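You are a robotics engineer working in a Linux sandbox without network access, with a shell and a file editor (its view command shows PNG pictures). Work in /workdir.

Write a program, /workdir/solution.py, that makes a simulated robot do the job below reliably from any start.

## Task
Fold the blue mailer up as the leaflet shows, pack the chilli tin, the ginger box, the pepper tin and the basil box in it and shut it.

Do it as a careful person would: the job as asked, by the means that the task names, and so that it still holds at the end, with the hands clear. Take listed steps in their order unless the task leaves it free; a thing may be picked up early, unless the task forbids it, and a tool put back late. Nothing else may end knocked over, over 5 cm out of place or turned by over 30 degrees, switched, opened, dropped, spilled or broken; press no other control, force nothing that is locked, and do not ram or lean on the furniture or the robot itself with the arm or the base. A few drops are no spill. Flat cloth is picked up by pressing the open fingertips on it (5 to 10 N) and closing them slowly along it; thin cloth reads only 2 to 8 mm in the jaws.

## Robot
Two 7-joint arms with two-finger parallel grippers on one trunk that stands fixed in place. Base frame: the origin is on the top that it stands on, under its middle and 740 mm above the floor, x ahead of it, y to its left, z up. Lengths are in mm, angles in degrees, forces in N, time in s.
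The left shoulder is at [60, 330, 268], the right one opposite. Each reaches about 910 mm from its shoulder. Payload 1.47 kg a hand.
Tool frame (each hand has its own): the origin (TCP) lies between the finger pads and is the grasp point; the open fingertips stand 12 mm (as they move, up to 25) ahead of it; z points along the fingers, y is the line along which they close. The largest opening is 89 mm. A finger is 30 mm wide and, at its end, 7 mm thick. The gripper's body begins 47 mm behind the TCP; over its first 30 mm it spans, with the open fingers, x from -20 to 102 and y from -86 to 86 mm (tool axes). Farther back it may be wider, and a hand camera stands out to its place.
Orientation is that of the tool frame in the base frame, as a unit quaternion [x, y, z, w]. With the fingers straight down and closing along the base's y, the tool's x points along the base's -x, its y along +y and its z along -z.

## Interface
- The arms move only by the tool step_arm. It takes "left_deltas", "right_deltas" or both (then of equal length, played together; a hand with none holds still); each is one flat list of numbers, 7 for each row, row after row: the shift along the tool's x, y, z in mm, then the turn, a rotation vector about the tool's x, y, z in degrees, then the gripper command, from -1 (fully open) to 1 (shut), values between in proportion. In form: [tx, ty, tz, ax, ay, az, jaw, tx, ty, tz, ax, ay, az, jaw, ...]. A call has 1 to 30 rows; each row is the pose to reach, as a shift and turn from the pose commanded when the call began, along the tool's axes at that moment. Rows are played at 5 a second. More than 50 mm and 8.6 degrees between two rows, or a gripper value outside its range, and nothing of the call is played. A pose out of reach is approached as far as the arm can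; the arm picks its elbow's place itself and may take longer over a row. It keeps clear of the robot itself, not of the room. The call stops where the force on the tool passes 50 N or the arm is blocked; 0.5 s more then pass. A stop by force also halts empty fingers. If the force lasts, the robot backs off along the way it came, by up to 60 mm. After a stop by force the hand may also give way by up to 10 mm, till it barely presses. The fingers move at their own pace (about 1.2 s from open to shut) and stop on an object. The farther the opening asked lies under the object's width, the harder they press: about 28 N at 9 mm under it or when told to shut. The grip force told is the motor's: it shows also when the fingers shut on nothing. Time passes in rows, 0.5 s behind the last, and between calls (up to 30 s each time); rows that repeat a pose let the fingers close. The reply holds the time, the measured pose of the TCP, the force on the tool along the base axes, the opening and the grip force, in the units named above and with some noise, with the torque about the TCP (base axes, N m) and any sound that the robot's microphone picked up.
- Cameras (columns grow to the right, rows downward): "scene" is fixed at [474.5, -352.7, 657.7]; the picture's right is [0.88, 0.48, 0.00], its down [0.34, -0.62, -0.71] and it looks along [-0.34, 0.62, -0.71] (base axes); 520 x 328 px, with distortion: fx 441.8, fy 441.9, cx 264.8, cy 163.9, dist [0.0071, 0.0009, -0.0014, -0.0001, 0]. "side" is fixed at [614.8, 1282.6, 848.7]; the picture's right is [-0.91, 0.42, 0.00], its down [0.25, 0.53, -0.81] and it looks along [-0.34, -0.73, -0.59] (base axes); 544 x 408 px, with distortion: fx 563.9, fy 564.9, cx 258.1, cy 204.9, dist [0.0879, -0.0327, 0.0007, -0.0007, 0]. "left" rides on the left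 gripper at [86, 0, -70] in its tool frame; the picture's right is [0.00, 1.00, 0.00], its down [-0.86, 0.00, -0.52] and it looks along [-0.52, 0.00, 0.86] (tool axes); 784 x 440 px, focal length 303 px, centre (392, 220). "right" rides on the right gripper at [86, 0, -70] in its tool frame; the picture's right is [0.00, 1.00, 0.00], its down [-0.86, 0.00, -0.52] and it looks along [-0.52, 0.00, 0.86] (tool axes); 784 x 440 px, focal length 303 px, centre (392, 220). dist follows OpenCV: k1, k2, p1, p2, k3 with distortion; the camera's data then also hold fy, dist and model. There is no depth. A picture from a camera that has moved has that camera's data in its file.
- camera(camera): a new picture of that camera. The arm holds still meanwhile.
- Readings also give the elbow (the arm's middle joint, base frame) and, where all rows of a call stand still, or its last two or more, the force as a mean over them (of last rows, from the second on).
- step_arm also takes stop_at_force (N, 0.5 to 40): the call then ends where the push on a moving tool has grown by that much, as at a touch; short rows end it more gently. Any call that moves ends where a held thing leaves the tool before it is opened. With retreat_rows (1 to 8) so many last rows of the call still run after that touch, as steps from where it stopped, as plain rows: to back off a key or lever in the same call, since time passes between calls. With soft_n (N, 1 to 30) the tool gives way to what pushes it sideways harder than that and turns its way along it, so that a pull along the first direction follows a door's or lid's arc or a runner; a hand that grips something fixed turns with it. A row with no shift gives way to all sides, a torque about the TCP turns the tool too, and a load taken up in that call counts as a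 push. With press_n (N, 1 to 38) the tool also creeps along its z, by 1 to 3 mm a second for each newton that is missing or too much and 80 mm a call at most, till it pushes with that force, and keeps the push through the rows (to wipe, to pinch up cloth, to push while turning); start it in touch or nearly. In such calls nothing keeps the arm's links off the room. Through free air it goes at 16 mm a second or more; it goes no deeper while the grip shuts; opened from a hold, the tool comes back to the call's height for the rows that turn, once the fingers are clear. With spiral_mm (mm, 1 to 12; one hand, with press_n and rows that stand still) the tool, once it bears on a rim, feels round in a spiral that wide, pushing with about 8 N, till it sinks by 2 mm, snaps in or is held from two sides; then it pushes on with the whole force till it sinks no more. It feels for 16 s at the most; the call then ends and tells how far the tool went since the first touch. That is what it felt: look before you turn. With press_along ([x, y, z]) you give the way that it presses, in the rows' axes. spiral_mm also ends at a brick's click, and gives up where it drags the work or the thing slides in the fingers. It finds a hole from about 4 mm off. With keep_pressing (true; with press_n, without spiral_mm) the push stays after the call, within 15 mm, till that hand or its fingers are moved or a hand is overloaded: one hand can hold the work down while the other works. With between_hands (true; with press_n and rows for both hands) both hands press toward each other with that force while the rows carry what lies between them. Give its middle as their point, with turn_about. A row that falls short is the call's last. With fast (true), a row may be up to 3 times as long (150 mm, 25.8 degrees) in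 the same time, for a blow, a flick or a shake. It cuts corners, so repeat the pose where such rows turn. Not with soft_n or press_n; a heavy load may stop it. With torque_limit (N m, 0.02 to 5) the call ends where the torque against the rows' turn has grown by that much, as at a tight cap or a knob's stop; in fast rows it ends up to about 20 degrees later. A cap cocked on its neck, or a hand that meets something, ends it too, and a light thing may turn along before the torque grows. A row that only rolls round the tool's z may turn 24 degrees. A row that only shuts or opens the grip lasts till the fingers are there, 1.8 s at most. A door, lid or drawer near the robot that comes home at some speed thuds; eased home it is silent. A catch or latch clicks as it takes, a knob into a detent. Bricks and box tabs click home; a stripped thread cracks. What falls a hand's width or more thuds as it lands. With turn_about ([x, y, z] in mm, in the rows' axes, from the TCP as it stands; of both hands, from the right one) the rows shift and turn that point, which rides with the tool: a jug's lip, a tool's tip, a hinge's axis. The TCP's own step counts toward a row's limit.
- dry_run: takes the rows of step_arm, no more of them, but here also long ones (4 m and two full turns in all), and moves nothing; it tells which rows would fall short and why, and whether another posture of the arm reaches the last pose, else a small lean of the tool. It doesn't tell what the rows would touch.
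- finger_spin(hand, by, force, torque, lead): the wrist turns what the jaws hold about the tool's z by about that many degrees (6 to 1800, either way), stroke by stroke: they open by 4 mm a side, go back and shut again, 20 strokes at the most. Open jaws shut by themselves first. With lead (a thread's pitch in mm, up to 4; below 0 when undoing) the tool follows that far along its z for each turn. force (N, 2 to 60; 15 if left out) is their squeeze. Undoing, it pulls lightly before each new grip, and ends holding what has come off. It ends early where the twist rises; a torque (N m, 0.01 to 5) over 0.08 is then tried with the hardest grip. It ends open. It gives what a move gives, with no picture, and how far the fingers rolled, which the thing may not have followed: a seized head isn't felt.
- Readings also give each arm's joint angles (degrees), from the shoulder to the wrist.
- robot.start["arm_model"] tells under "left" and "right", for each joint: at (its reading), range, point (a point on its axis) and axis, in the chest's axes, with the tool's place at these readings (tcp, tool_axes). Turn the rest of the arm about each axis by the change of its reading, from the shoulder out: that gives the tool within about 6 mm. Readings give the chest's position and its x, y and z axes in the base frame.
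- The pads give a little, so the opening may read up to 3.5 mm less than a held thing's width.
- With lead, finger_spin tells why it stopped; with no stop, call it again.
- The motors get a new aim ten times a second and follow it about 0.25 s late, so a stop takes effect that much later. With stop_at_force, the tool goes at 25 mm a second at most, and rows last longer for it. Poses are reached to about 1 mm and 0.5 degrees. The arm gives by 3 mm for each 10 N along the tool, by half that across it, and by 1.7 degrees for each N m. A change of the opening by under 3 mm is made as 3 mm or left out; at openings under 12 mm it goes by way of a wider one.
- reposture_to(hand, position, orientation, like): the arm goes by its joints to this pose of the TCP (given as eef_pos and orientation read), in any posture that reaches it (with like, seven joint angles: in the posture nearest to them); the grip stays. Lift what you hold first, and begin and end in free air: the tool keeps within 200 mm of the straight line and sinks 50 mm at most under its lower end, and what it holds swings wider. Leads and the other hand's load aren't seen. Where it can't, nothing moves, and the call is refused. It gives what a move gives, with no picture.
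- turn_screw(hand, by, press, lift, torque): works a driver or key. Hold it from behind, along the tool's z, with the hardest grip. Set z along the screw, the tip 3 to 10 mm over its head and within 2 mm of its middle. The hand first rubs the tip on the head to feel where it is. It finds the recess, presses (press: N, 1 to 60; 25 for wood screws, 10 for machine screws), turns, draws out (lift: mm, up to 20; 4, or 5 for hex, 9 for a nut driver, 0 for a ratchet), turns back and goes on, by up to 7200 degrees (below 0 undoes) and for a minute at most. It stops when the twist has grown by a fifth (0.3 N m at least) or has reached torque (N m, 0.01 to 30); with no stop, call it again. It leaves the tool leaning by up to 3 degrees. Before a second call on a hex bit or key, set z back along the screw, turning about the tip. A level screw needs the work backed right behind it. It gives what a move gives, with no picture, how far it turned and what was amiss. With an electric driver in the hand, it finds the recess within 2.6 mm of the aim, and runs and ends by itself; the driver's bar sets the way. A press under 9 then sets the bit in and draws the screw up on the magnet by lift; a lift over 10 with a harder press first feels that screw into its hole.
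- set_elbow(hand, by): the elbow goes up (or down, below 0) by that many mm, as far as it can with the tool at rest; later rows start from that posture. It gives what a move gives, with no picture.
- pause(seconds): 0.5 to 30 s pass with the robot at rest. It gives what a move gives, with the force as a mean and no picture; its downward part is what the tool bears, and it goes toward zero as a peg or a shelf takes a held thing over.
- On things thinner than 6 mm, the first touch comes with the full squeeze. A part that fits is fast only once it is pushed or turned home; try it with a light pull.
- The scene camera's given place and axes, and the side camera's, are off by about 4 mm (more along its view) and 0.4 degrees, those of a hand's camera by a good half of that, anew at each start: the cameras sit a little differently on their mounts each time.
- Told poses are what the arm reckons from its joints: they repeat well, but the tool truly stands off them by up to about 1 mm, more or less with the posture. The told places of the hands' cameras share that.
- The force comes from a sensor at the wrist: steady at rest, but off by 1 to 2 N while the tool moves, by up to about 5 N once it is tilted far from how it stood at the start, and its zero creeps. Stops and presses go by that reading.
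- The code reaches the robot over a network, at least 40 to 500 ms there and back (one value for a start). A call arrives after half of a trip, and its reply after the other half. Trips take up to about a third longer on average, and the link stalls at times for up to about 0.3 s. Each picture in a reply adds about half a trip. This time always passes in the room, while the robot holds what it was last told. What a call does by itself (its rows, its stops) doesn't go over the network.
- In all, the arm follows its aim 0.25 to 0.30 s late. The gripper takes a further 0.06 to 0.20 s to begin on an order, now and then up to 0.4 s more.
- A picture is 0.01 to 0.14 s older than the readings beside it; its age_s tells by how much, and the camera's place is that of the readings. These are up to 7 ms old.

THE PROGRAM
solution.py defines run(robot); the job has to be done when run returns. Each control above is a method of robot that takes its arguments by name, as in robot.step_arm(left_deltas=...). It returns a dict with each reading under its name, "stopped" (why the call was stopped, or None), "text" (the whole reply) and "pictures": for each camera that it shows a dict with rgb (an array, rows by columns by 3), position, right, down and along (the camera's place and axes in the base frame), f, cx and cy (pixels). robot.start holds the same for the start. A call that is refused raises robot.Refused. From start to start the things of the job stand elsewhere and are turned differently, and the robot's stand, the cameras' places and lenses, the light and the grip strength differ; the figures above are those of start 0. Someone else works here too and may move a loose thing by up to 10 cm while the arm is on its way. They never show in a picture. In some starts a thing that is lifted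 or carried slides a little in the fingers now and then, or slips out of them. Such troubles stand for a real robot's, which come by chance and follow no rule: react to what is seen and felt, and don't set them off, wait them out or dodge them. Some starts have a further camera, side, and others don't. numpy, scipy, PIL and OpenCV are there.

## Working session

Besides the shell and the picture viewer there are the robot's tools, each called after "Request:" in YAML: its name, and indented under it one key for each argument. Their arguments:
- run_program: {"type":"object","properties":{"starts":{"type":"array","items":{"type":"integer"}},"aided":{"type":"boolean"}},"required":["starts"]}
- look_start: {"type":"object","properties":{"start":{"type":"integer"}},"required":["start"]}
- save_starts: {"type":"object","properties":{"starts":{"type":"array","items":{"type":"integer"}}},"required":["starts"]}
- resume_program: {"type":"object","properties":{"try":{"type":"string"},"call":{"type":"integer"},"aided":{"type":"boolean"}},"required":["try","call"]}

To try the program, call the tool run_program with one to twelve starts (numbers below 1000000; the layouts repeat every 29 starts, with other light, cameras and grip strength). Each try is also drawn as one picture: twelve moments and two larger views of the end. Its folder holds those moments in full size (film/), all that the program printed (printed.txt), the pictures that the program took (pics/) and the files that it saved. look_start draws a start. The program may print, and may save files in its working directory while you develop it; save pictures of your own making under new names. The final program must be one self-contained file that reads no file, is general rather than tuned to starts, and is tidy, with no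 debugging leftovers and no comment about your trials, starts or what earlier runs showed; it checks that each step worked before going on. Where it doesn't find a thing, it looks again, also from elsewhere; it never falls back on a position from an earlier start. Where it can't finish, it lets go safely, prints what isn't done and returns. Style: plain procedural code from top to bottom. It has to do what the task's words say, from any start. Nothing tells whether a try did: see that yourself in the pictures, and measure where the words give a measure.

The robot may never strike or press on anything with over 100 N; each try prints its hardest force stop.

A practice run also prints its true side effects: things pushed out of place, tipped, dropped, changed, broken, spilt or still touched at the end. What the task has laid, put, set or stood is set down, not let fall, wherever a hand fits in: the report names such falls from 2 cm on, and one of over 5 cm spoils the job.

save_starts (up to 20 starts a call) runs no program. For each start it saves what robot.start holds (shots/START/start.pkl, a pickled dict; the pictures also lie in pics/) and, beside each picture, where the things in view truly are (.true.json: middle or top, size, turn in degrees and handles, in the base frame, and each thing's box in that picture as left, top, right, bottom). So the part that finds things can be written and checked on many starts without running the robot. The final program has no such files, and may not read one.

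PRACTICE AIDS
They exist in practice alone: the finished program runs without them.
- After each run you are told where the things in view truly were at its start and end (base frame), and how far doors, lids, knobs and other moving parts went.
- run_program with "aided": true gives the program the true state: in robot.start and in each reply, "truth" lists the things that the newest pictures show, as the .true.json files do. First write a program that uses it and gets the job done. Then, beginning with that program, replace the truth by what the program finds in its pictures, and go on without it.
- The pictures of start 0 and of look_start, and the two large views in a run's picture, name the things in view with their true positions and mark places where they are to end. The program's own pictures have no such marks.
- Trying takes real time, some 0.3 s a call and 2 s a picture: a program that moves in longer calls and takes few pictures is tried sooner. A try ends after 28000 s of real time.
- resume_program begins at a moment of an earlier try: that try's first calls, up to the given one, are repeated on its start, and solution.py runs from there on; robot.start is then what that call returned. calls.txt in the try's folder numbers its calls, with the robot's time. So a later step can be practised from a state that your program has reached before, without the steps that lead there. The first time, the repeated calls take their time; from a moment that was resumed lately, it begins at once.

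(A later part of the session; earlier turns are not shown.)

```bash
cd /workdir && cp solution_final1.py solution.py; cut -c1-170 runs/085_start611911/log.txt | tail -90
```

```text
## 127 see11 t=193 [  91.8 -136.6   14.5] [-0.2 -0.6 -0.5] s0.6 645/661    
   route right 4 [161.9 134.6 345. ] [142.6  46.7 345. ] [ 349.9 -329.8  345. ] [ 439.9 -329.8  345. ]
   route left 1 [407.  175.6 345. ] [268.5 128.7 345. ] [ 123.6 -128.    80. ] [ 318.6 -158.1   80. ]
## 141 see12 t=210 [  92.4 -136.9   14.5] [ 0.4 -0.9 -0.5] s0.7 382/403    
## 151 see13 t=226 [ 79.9 -66.4  45.4] [ 0.9 -0.4  0.4] s0.6 526/540    
   route left -4 [287.1  34.3 230. ] [ 35.4  86.4 125. ] [-149.2  159.2  125. ]
## 159 see14 t=238 [ 80.1 -66.2  45.4] [ 1.1 -0.2  0.4] s0.8 479/515    
## 168 see15 t=248 [ 130.  -117.    45.1] [0.  0.  0.1] s0.8 484/502    
   route right 4 [ 431.6 -408.8  345. ] [ 343.6 -390.1  345. ] [ 98.4  51.  345. ] [107.4 140.6 345. ]
## 177 see16 t=258 [ 129.7 -116.5   45.2] [-0.3  0.5  0.2] s0.8 369/381    
## 186 see17 t=266 [ 119.2 -131.7   53.4] [-0.8  0.3  0.4] s0.6 461/481    
   route right 6 [ 60.6 120.5 127.6] [183.7   8.6 127.6] [ 347.1 -370.2  220. ] [ 431.6 -250.8  220. ]
   route left -6 [-99.  110.4 345. ] [-14.3  69.3 387.9] [309.2  -6.  345. ]
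## 198 see18 t=286 [ 120.9 -132.2   53.4] [ 0.9 -0.2  0.4] s0.5 392/419    
## 207 see19 t=296 [ 106.3 -113.    63.6] [ 0.3 -0.  -0.4] s0.6 462/481    
   route right 1 [ 431.6 -250.8  220. ] [ 343.6 -269.5  220. ] [-123.8 -167.7   80. ] [-172.2 -125.    80. ]
## 217 see20 t=309 [ 105.9 -113.8   63.6] [-0.1 -0.8 -0.4] s0.6 479/499    
## 226 see21 t=317 [ 143.2 -109.9   68. ] [ 0.2 -0.9 -0. ] s0.6 570/583    
   pushes 0 1 53 [ 143.2 -109.9   68. ] 71
   pushes 1 8 104 [ 155.9 -130.8   57.8] 71
   plan 15 right (array([ 0., 44., 28.]), 180) [3]
## 232 see22 t=322 [ 143.4 -110.1   68. ] [ 0.4 -1.1  0. ] s1.0 382/402    
   route right -7 [-135.7 -144.3  345. ] [ 52.7 -60.3 387.9] [209.1 -71.9 387.9] [ 288.3 -138.5  345. ]
## 255 see23 t=360 [ 143.7 -110.    68.4] [ 0.7 -0.   0.4] s0.8 329/356    front=17/16
## 264 see24 t=373 [ 144.2 -108.1   68.3] [ 0.2 -0.1  0.3] s0.7 475/500    front=79/78
== 264 t=373 cpu=76 crease_back 
   way 3018 2254 262 75 16 [ 364.2 -288.1  388.3] 84
   route left -3 [105.6 -90.  345. ] [-40.9 -80.3 345. ] [172.3  52.  345. ] [260.6 107.3 345. ]
## 274 see25 t=395 [ 144.2 -108.    68.2] [ 0.2 -0.   0.2] s0.6 527/556    
## 283 see26 t=404 [ 143.7 -106.8   68.2] [-0.3  0.2  0.2] s0.8 452/501    
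## 288 see27 t=410 [ 344.  -290.5  388.4] [-0.  -0.5  0.4] s0.9 501/574    
   way 3084 2287 190 18 2 [ 364.  -290.5  388.4] 94
## 296 see28 t=425 [ 344.2 -290.4  388.5] [ 0.2 -0.4 -0.5] s0.7 574/603    
## 305 see29 t=433 [ 342.2 -291.9  388.7] [ 0.2 -0.9 -0.3] s0.8 528/582    
## 310 see30 t=435 [ 363.4 -290.8  388.5] [-0.6 -0.8  0.5] s0.9 525/573    
   way 3073 2277 171 0 1 [ 363.4 -290.8  388.5] 103
   plan 4 right (array([-64., 102.,  31.]), 135) [4]
## 317 see31 t=448 [ 363.6 -290.7  388.4] [-0.4 -0.7  0.4] s0.8 575/604    
## 326 see32 t=457 [ 362.7 -291.4  388.3] [-0.3 -0.4  0.3] s0.8 513/553    
## 342 see33 t=484 [ 362.3 -290.7  388.4] [-0.7  0.3  0.4] s1.1 424/470    back=35/34
== 342 t=484 cpu=104 raise_front 
   way 2719 1506 75 22 5 [ 282.3 -230.7  728.4] 104
## 347 see34 t=488 [ 284.2 -231.3  728.8] [-0.8 -0.3 -0.2] s0.9 426/490    
   way 2627 1448 84 26 3 [ 244.2 -251.3  748.8] 105
## 352 see35 t=491 [ 264.7 -252.   739.7] [-0.3  1.  -0.3] s1.2 398/477    lfe=0/45
   way 2640 1471 82 20 2 [ 244.7 -252.   749.7] 106
## 363 see36 t=508 [ 259.6 -241.7  743.3] [ 0.6  0.3 -0.7] s1.0 379/420    lfe=0/21
## 372 see37 t=522 [ 258.4 -233.1  743.2] [-0.6  0.9 -0.8] s1.2 381/417    lfe=0/11
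## 377 see38 t=524 [ 250.3 -256.6  748.9] [-0.7  1.4 -0.1] s1.0 414/445    lfe=0/16
   way 2547 1449 53 4 2 [ 250.3 -236.6  748.9] 109
## 382 see39 t=527 [ 247.7 -241.2  749. ] [-0.3  0.8 -1. ] s1.0 412/447    lfe=0/16
   plan 14 right (array([ 0., 44., 28.]), 0) [3]
## 389 see40 t=533 [ 242.9 -231.1  750.5] [-0.1  0.9 -0.5] s1.1 379/431    lfe=0/16
## 404 see41 t=557 [ 242.  -226.7  750.6] [-1.   4.3 -0.4] s6.7 73/383    front=81/79
== 404 t=557 cpu=112 raise_back 
   way 2668 1472 262 239 32 [ 522.  -246.7  870.6] 113
## 410 see42 t=564 [ 242.9 -229.2  750.7] [-0.1  1.8 -0.3] s0.9 448/509    lfe=0/-8
## 419 see43 t=574 [ 242.  -226.6  750. ] [-2.   0.4 -1. ] s1.2 403/454    lfe=0/-8
## 424 see44 t=579 [ 181.1 -128.3 1041.2] [ 0.1 -0.3  0.2] s1.1 342/421    lfe=0/-57
   way 2651 1517 184 166 25 [ 561.1 -228.3 1251.2] 116
   route left 2 [ 179.8 -242.4  170. ] [ 368.4 -166.9  170. ] [ 238.7 -105.7  170. ] [  78.8 -140.5  170. ]
   route left 1 [ 179.7 -242.6  170. ] [ 368.4 -167.1  170. ] [ 238.7 -105.7  170. ] [  78.8 -140.5  170. ]
raise back: the left arm fell short
== 438 t=598 cpu=116 raise_back 1
## 442 see45 t=598 [ 181.2 -128.3 1041.3] [ 0.2 -0.3  0.3] s0.7 594/654    front=80 back=31/32 lid=-1/-1 flap=1/-0 rfe=0 rbe=0/0 rw=2/0 ro=2 rt=-1/-0 ri=-0/-0 lfe=81 lbe=
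## 447 see46 t=630 [ 180.9 -128.6 1041.4] [-0.1 -0.6  0.4] s0.7 631/684    front=80 back=30 lid=-0/-1 flap=1/-0 rfe=0/-1 rbe=0/0 rw=2/0 ro=1/0 rt=-0/-0 ri=0/-0 lfe=-14 lb
   way 2581 1447 240 189 25 [ 540.9 -248.6 1241.4] 210
raise back: the left arm fell short
== 455 t=671 cpu=210 raise_back 2
## 459 see47 t=671 [ 181.1 -128.6 1041.4] [ 0.1 -0.6  0.4] s0.7 593/651    front=80 back=31/32 lid=-1/-1 flap=2/-0 rfe=0 rbe=0/0 rw=2/0 ro=1 rt=-1/-0 ri=-0/-0 lfe=-14 lbe
   way 2569 1440 264 189 25 [ 541.1 -248.6 1241.4] 249
raise back: the left arm fell short
== 467 t=712 cpu=249 raise_back 3
## 471 see48 t=712 [ 181.1 -128.4 1041.4] [ 0.1 -0.4  0.4] s0.7 590/649    front=80 back=31/32 lid=-1/-1 flap=2/-0 rfe=0 rbe=0/0 rw=2/0 ro=2 rt=-1/-0 ri=-0/-0 lfe=-14 lbe
   way 2584 1455 288 156 18 [ 421.1 -228.4 1261.4] 287
raise back: the left arm fell short
== 479 t=754 cpu=287 raise_back 4
## 483 see49 t=754 [ 181.  -128.4 1041.3] [-0.  -0.4  0.3] s0.7 593/652    front=80 back=31/32 lid=-1/-1 flap=2/-0 rfe=0 rbe=0/0 rw=2/0 ro=2 rt=-1/-0 ri=-0/-0 lfe=-14 lbe
   way 2579 1448 299 162 18 [ 421.  -228.4 1261.3] 324
raise back: the left arm fell short
== 491 t=795 cpu=325 raise_back 5
## 495 see50 t=795 [ 181.1 -128.5 1041.4] [ 0.1 -0.5  0.4] s0.7 589/649    front=80 back=31/32 lid=-1/-1 flap=2/-0 rfe=0 rbe=1/0 rw=2/0 ro=2 rt=-1/-0 ri=0/-0 lfe=-14 lbe=
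   way 2573 1448 297 156 18 [ 421.1 -228.5 1261.4] 363
raise back: the left arm fell short
== 503 t=836 cpu=363 raise_back 6
## 507 see51 t=836 [ 180.9 -128.7 1041.3] [-0.1 -0.7  0.3] s0.7 592/653    front=80 back=30/32 lid=-1/-1 flap=2/-0 rfe=0 rbe=0/0 rw=2/0 ro=2 rt=-1/-0 ri=0/-0 lfe=-14 lbe=
   way 2572 1441 305 162 18 [ 420.9 -228.7 1261.3] 403
raise back: the left arm fell short
FAILED raise back
end 509 870.5 403
```

```bash
cd /workdir && cmp solution.py solution_final1.py && uptime; awk '{n=substr($1,2)+0} n>=420 && n<=470' runs/085_start611911/moves.txt | cut -c1-220; sed -n 66,174p dev/plan.py; grep -n "def arm_room" -A28 dev/core.py
```

```text
 01:24:04 up 21:14,  0 users,  load average: 0.23, 0.43, 0.35
  #420 t=579 l prepare>carry tip [-35.6  27.3  28.8] F [0.1 1.2 2.5] oF [-0.8  1.2  0.1] op 2.9 g25   [ 64  32  13 104  -9  45  43]
  #425 t=583 l prepare>carry>let_go tip [ 70.9 -89.6  28.7] F [ 0.1 -0.1 -0.3] oF [-1.3 -0.4  0. ] op 72.4    [ 67  35  13  99 -10  46  46]
  #426 t=584 l prepare>carry>let_go>rise tip [ 70.9 -89.5 109.2] F [-0.1  0.1 -0.1] oF [-1.4 -0.3 -0.1] op 72.4    [65 28 14 96 -8 56 45]
  #427 t=585 r prepare>carry>pinch_front>reach>travel>make_way>watch>go tip [ 331.1 -221.8  194.7] F [-1.6 -0.4  0.1] oF [ 0.1  0.1 -0.4] op 0.0 g22   [-15 -35 -18 148 -11  66 100]
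  #428 t=586 l prepare>carry>pinch_front>reach>travel>go tip [ 70.6 -93.6 112.5] F [ 0.3 -0.1 -0.4] oF [-1.4  0.   0.3] op 72.4    [65 28 14 96 -8 56 45]
  #429 t=588 l prepare>carry>pinch_front>reach>travel>go>go tip [ 70.8 -93.6 107.2] F [ 0.1  0.1 -0.4] oF [-1.6  0.1 -0.1] op 47.7    [65 28 14 96 -8 56 45]
  #430 t=589 l set_jaw tip [ 70.8 -93.6 109.3] F [ 0.1  0.1 -0.3] oF [-1.6 -0.1  0. ] op 60.4    [65 28 14 96 -8 56 45]
  #431 t=590 l rise tip [ 70.8 -93.6 109.3] F [ 0.1  0.1 -0.3] oF [-1.5  0.1  0.1] op 60.4    [65 28 14 96 -8 56 45]
  #432 t=591 l watch>go tip [ 70.8 -93.6 109.3] F [ 0.   0.  -0.4] oF [-1.4 -0.1  0.2] op 60.4    [65 28 14 96 -8 56 45]
  #433 t=593 l watch>go>swing tip [-86.4 230.  197.7] F [-0.1  0.2 -0.2] oF [-1.5 -0.1  0.3] op 60.4    [ 45 -34   1 148   1  65  71]
  #434 t=594 l watch>go tip [-86.1 230.1 197.9] F [ 0.1 -0.1 -0.2] oF [-1.7 -0.2  0.1] op 60.4    [ 45 -33   2 148   1  65  71]
  #435 t=595 r watch>go>swing tip [271.8  58.6 195.1] F [-2.1  0.1 -0.1] oF [ 0.1 -0.1 -0.3] op 0.0 g22   [  9 -16   2 135   0  61  94]
  #436 t=596 r watch>go tip [272.   58.1 195.1] F [-1.6  0.1  0.2] oF [ 0.1 -0.  -0.3] op 0.0 g22   [  9 -16   2 135   1  61  94]
  #437 t=597 l watch>go tip [-85.7 229.4 197.8] F [ 0.1 -0.1 -0.1] oF [-1.5 -0.5  0. ] op 60.4    [ 45 -33   2 148   1  65  71]
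  #438 t=598 r watch>go tip [272.   58.1 195.1] F [-1.6  0.   0.1] oF [ 0.1 -0.1 -0.2] op 0.0 g22   [  9 -16   2 135   1  61  94]
  #443 t=630 l watch>go tip [-85.5 229.5 322.8] F [ 0.1 -0.1 -0.3] oF [-1.5 -0.4  0.2] op 60.4    [ 45 -34   1 128   0  85  71]
  #448 t=662 r prepare>carry>make_way>watch>go tip [398.3  60.4 194.9] F [-1.3 -0.6  0.3] oF [ 0.1 -0.  -0.3] op 0.0 g22   [  3   0  -3 117   0  61  84]
  #449 t=664 l prepare>carry>pinch_front>reach>travel>go tip [-72.5 -76.3 145.6] F [ 0.2  0.1 -0.2] oF [-1.5 -0.7  0. ] op 45.6    [ 65   4  23 121  -2  53  50]
  #450 t=665 l set_jaw tip [-72.5 -76.2 147.8] F [ 0.   0.1 -0.2] oF [-1.5 -0.5  0.1] op 60.4    [ 65   4  23 121  -2  53  50]
  #451 t=667 l watch>go>swing tip [-85.6 234.2 198.6] F [ 0.3 -0.2  0.1] oF [-1.7 -0.5 -0.1] op 60.4    [ 44 -34   2 149   1  65  70]
  #452 t=668 l watch>go tip [-85.4 234.1 198.2] F [ 0.1 -0.  -0.2] oF [-1.6 -0.5  0.1] op 60.4    [ 45 -34   2 148   1  65  70]
  #453 t=669 r watch>go tip [272.2  60.3 195. ] F [-1.4 -0.7  0.1] oF [ 0.2  0.  -0.2] op 0.0 g22   [ 11 -16   0 135   0  61  94]
  #454 t=670 l watch>go tip [-85.4 234.1 198.2] F [ 0.1 -0.  -0.2] oF [-1.8 -0.8  0.1] op 60.4    [ 45 -34   2 148   1  65  70]
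  #455 t=671 r watch>go tip [272.3  60.2 194.9] F [-1.6 -0.5 -0.1] oF [ 0.3 -0.  -0.2] op 0.0 g22   [ 11 -16   0 135   0  61  94]
  #460 t=703 r prepare>carry>make_way>watch>go tip [398.1  60.6 194.8] F [-1.7 -1.   0.2] oF [ 0.2  0.  -0.2] op 0.0 g22   [  6   0  -6 117   0  61  84]
  #461 t=705 l prepare>carry>pinch_front>reach>travel>go tip [-72.4 -76.2 146. ] F [ 0.2  0.  -0.3] oF [-1.4 -0.7  0.3] op 45.6    [ 65   4  23 121  -2  53  51]
  #462 t=706 l set_jaw tip [-72.2 -76.1 148.4] F [ 0.2  0.1 -0.2] oF [-1.4 -1.   0.2] op 60.4    [ 65   4  23 121  -2  53  51]
  #463 t=708 l watch>go>swing tip [-85.1 234.3 197.9] F [ 0.1 -0.2 -0.3] oF [-1.4 -0.8  0.3] op 60.4    [ 45 -33   2 148   1  65  70]
  #464 t=709 l watch>go tip [-85.  234.2 197.9] F [ 0.1 -0.2 -0.2] oF [-1.2 -0.7  0.2] op 60.4    [ 45 -33   2 148   1  65  70]
  #465 t=710 r watch>go tip [272.1  60.5 195.1] F [-1.4 -0.6  0.1] oF [ 0.1 -0.2 -0.2] op 0.0 g22   [ 11 -16   0 135   0  61  93]
  #466 t=711 l watch>go tip [-85.1 234.3 197.9] F [ 0.1 -0.2 -0.2] oF [-1.2 -0.4 -0.1] op 60.4    [ 45 -33   2 148   1  65  70]
  #467 t=712 r watch>go tip [272.2  60.4 195.1] F [-1.1 -0.7  0.1] oF [-0.  -0.1 -0.3] op 0.0 g22   [ 11 -16   0 135   0  61  93]
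    """For each place: what the mailer's nearness to other things counts, and how many of its points meet one or tip it off the table."""
    frames = world_frames((0, 0, 0), S['angles'])
    outline = carried(frames, EDGE_PANEL, EDGE_POINT)[EDGE_CUT][::4]
    points = points_at(places, outline)
    feet = from_feet(points)
    clear = np.minimum(mapped('clear', points), np.where(outline[:, 2] > 8, feet, 999))
    depth = mapped('table', points_at(places, np.array([outline.mean(0), [0, 0, 0]]))).min(1)
    toll = np.maximum(25 - clear.min(1), 0) / 10 + np.maximum(-feet.min(1), 0) / 100
    return toll, np.sum(clear < 0, 1) + np.maximum(50 - depth, 0)


def pushes():
    """For each way of pushing the flat blank by its edge: the grips for it, and the places, in the blank's frame, that it goes through.

    The fingers push with their narrow side, since their rounded backs would ride up on the card.
    """
    for u, v, way in CONTACTS + [(-u, v, 180 - way) for u, v, way in CONTACTS if u]:
        inward = turn(UP, way)[:, 0]
        rate = np.cross([u, v, 0] - BLANK_MIDDLE, inward)[2] / BLANK_SPREAD
        path, spot = [], BLANK_MIDDLE
        for yaw in np.degrees(5 * rate / BLANK_SPREAD / np.hypot(1, rate)) * np.arange(23):
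            path.append(spot - turn(UP, yaw) @ BLANK_MIDDLE + yaw * UP)
            spot = spot + turn(UP, yaw) @ inward * 5 / np.hypot(1, rate)
        for end in (8, 15, 23):
            yield [touching([u, v, 1], inward, camera) for camera in (way, way + 180)], np.array(path[:end])


def plan_pushes(task):
    """The fewest pushes, each a hand, a grip and some places, that bring the flat blank to a place with room for a task."""
    places, plans, seen, best = S['place'][None], [[]], set(), (np.inf, [])
    for depth in range(12):
        tolls, clashes = crowding(places)
        totals = PUSH * depth + 4 * tolls + np.hstack([shortfall(places[k:k + 32], task, HANDS) for k in range(0, len(places), 32)])
        if totals.min() < best[0]:
            best = totals.min(), plans[totals.argmin()]
        longer = []
        for grips, path in pushes() if best[0] > PUSH * (depth + 1.5) else ():
            paths = points_at(places, path) + places[:, None] * UP
            cells = [tuple(cell) for cell in np.round(paths[:, -1] / SPACING) % [999, 999, 36]]
            ks = np.flatnonzero([cell not in seen for cell in cells])
            if len(ks):
                rooms = np.min([np.hstack([arm_room(hand, *poses_at(paths[ks, end], grips))[1] for hand in HANDS]) for end in (0, -1)], 0)
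                free = np.maximum(crowding(paths[ks, -1])[1], crowding(paths[ks, len(path) // 2])[1]) <= clashes[ks]
                for k, room in zip(ks[free], rooms[free]):
                    if room.max() > 4 + 4 * bool(depth) and cells[k] not in seen:
                        seen.add(cells[k])
                        longer.append(plans[k] + [(HANDS[room.argmax() // 2], grips[room.argmax() % 2], paths[k])])
        print('   pushes', depth, len(places), round(totals.min()), places[totals.argmin()], round(time.process_time()))  # DEV
        if not longer:
            break
        places, plans = np.array([plan[-1][2][-1] for plan in longer]), longer
    return best[1]


def cheapest_ways(cells, tolls, able, held):
    """For each cell that can be reached from (0, 0, 0), cheapest first: the cost, the cell before it and the grips (bits) for the last leg."""
    number = {cell: k for k, cell in enumerate(map(tuple, cells.tolist()))}
    moves = [(*step.tolist(), np.linalg.norm(step * [1, 1, 1.2])) for step in np.argwhere(np.ones((3, 3, 3))) - 1 if step.any()]
    cells, heap, found = list(number), [(0, number[0, 0, 0], None, held)], {}
    while heap:
        cost, k, before, grips = heapq.heappop(heap)
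        if k not in found:
            found[k], (x, y, yaw) = (cost, before, grips), cells[k]
            for dx, dy, dyaw, length in moves:
                n = number.get((x + dx, y + dy, (yaw + dyaw) % 36))
                usable = n is not None and n not in found and able[k] & able[n]
                if usable:
                    heapq.heappush(heap, (cost + length * (1 + tolls[n]) + REGRIP * (not usable & grips), n, k, usable & grips or usable))
    return found


def plan_carry(tasks, workers):
    """The first leg, a hand, a grip on the front wall and some places, of the mailer's way to a better place for some tasks."""
    cells, grips = np.argwhere(np.ones((61, 91, 36))) - [30, 45, 0], front_grips()
    places = S['place'] + cells * SPACING
    cells = cells[(abs(places[:, 0] - 380) < 320) & (abs(places[:, 1]) < 520) & (mapped('table', places * [1, 1, 0]) > 10) | ~cells.any(1)]
    tolls, clashes = np.hstack([crowding(S['place'] + part * SPACING) for part in np.array_split(cells, 40)])
    free = clashes <= np.maximum(clashes[~cells.any(1)], 2)
    cells, tolls = cells[free], (tolls + 3 * clashes)[free]
    places, holders = S['place'] + cells * SPACING, [(hand, grip) for hand in HANDS for grip in grips]
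    rooms = np.vstack([np.hstack([arm_room(hand, *poses_at(places[k:k + 64], grips))[1] for hand in HANDS]) for k in range(0, len(places), 64)])
    held = sum(1 << k for k, (hand, grip) in enumerate(holders) if holding(hand, 'front', grip))
    able = [sum(1 << int(k) for k in np.flatnonzero(row > 10 * cell.any())) for row, cell in zip(rooms, cells)]
    found = cheapest_ways(cells, tolls, able, held)
    order, best = list(found), (np.inf, None)
    for first in range(0, len(order), 16):
        ks = np.array(order[first:first + 16])
        totals = [found[k][0] + 3 * (k != order[0]) for k in ks] + 4 * tolls[ks]
        for n, task in enumerate(tasks):
            ks, totals = ks[totals < best[0]], totals[totals < best[0]]
            if len(ks):
                totals += np.minimum(shortfall(places[ks], task, HANDS if n else workers), 2 * REGRIP if n else np.inf)
        best = min([best, *zip(totals, ks)])
    way = [best[1]]
    while way[0] != order[0]:
        way.insert(0, found[way[0]][1])
    print('   way', len(cells), len(order), round(best[0]), round(found[best[1]][0]), len(way), places[way[-1]], round(time.process_time()))  # DEV
    if len(way) == 1:
        return []
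    end = 1
    while end + 1 < len(way) and found[way[end]][2] & found[way[end + 1]][2]:
        end += 1
    _, worker, hold, choice = best_way(places[way[-1]], tasks[0], workers)
    next_grips = {worker: tasks[0][0][0][choice[0]][0], OTHER[worker]: hold or grips[0]}
    k = max((k for k in range(len(holders)) if found[way[end]][2] >> k & 1),
            key=lambda k: min(rooms[way[:end + 1], k].min(), 50) * (1 + 5 * (distance(holders[k][1], next_grips[holders[k][0]]) < 1)))
    return [(*holders[k], places[way[:end + 1]])]


210:def arm_room(hand, tcp, axes, jaw):
211-    """For poses (arrays) in the base frame: balls that cover hand and arm, the room (mm) left to the arm, and its roll."""
212-    elbow, wrist, joints, reach = posture(hand, tcp, axes)
213-    local = HAND_BALLS[:, :3] + np.multiply.outer(jaw, JAW_SHARE)[..., None] * [0, 1, 0]
214-    bulge = 50 * unit(np.cross(UP, wrist - elbow))
215-    links = [wrist + (elbow - wrist) * part for part in (0, 0.22, 0.45, 0.7)] + [elbow + bulge, elbow - bulge, (elbow + S['shoulder'][hand]) / 2]
216-    centres = np.concatenate([local @ axes.swapaxes(-1, -2) + tcp[..., None, :], np.stack(links, -2)], -2)
217-    balls = np.float32(np.concatenate([centres, 0 * centres[..., :1] + np.r_[HAND_BALLS[:, 3], [68] * 4, [72] * 3][:, None]], -1))
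218-    j1, j2, _, j4, j5, j6, j7 = np.moveaxis(joints, -1, 0)
219-    room = np.min([reach - 15, 160 - abs(j1), 3 * (j2 + 38), 3 * (174 - j4), 135 - abs(j5), 2 * (j6 + 8), 2 * (150 - j6), 175 - abs(j7),
220-                   gap(balls[..., :-5, :], S['stand'][hand]), (mapped('clear', balls) - balls[..., 3])[..., :-1].min(-1),
221-                   over_table(tcp)], 0)
222-    return balls, room, j7
223-
224-
225-# ---------------------------------------------------------------- moving
226-
227-def begin(robot):
228-    S.clear()
229-    S.update(robot=robot, reply=robot.start, aim={}, hold=dict.fromkeys(HANDS), angles=dict.fromkeys(PANELS, 0.0), shoulder={},
230-             spices={}, lifted=set(), waiting=None, clicks=0, ample=AMPLE, clear=np.full((1, 1, 1), 999.0), table=np.full((1, 1, 1), 999.0),
231-             mounts={name: np.zeros(6) for name in robot.start['pictures']}, casts=dict.fromkeys(robot.start['pictures'], 0.0))
232-    for hand in HANDS:
233-        S['shoulder'][hand] = np.add(robot.start['chest position'], robot.start['arm_model'][hand]['point'][0])
234-        S['aim'][hand] = measured(hand)
235-    S['first radius'] = {hand: polar(hand, S['aim'][hand])[0] for hand in HANDS}
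236-    S['body'] = np.vstack([POLE_BALLS, [[x, y, z, 68] for x, y, _ in S['shoulder'].values() for z in (20, 80, 140, 210, 280)]])
237-    S['stand'] = {OTHER[hand]: np.vstack([S['body'], [[x, y, z, 105] for z in (210, 280)],
238-                                          [[x, y - np.sign(y) * 60, z, 75] for z in (280, 350, 420)]])
```

```bash
cd /workdir && cmp solution.py solution_final1.py && sed -n 1,32p solution.py | cut -c1-170; grep -n "#" solution.py | sed 's/^\([0-9]*\):.*#/\1 #/' | cut -c1-170; grep -nE "open\(|pickle|load\(|truth|imwrite|\btrial|earlier|start [0-9]" solution.py | cut -c1-150
```

```text
"""Fold the blue mailer, pack the four spices in it and shut it."""
import heapq

import cv2
import numpy as np
from scipy.ndimage import distance_transform_edt
from scipy.spatial.transform import Rotation

HANDS = ('left', 'right')
OTHER = {'left': 'right', 'right': 'left'}
UP = np.array([0.0, 0.0, 1.0])
OPEN = 88.8
S = {}


class Failed(Exception):
    """A step that could not be done."""


def require(condition, trouble):
    if not condition:
        raise Failed(trouble)


# ---------------------------------------------------------------- geometry

def unit(v):
    v = np.asarray(v, float)
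    return v / np.maximum(np.linalg.norm(v, axis=-1, keepdims=True), 1e-9)


def sin(degrees):
25 # ---------------------------------------------------------------- geometry
109 # ---------------------------------------------------------------- the blank
110 # The mailer's frame: origin in the middle of its floor, u to its right, v toward the lid.
111 # Each panel: its parent, a point of its crease, the way it extends, and its outline when flat.
162 # ---------------------------------------------------------------- the arms
165 # Balls (x, y, z, radius) that cover the hand, in its tool frame, and the stand's pole, in the base frame.
225 # ---------------------------------------------------------------- moving
316 # ---------------------------------------------------------------- pictures
363 # ---------------------------------------------------------------- finding the mailer
514 # ---------------------------------------------------------------- finding the spices
515 # Each spice: its length, and how much darker its top is than the label on it, in the logarithms of red, green and blue.
572 # ---------------------------------------------------------------- the table and what stands on it
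636 # Thin tops hardly show.
640 # Where no floor shows beyond the table, a wall stands.
659 # ---------------------------------------------------------------- strokes and holds, in the mailer's frame
873 # ---------------------------------------------------------------- where to work
874 # A task is (jobs, holds, rising): each job is a list of strokes that would do it, holds are the poses in which the other hand
875 # could hold the mailer meanwhile, and rising names the panels that need free air over them.
880 # Points on the right half of the blank's outline, and the heading in which a finger pushes there.
910 # The arms give each other's wrists a wide berth.
1045 # ---------------------------------------------------------------- travelling
1174 # From now on the spot that the wrist could not get to counts as slightly too tight.
1246 # ---------------------------------------------------------------- looking at the mailer
1303 # ---------------------------------------------------------------- hands at the mailer
1458 # ---------------------------------------------------------------- moving the mailer
1503 # ---------------------------------------------------------------- the steps of the job
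1504 # Each takes the number of its attempt, and raises Failed unless it has seen or felt that it worked.
1672 # The tabs scrape over the floor; where they stick, rocking the grip outward eases them on.
1857 # Where a fallen spice is in the way, this one is laid on top of it.
1090:def route(hand, start, end, trials=0):
1093:    If no plain way is clear, the best one is varied in some trials.
1104:    for _ in range(trials if best[0] < -6 else 0):
1198:    for k, trials in zip(np.argsort(cost)[[0, 1, 2, 3, 5, 8, 12, 17, 0, 2, 8]], [0] * 8 + [600] * 3):
1199:        if route(hand, start, poses[k], trials)[0] >= (-15 if trials else -6):
1263:        trials = [angles] + [dict(state, **other) for state in states for other in others]
1264:        best = max(trials, key=lambda trial: support(views, place, trial) + (30 + 2 * len(expected)) * (trial is angles))
```

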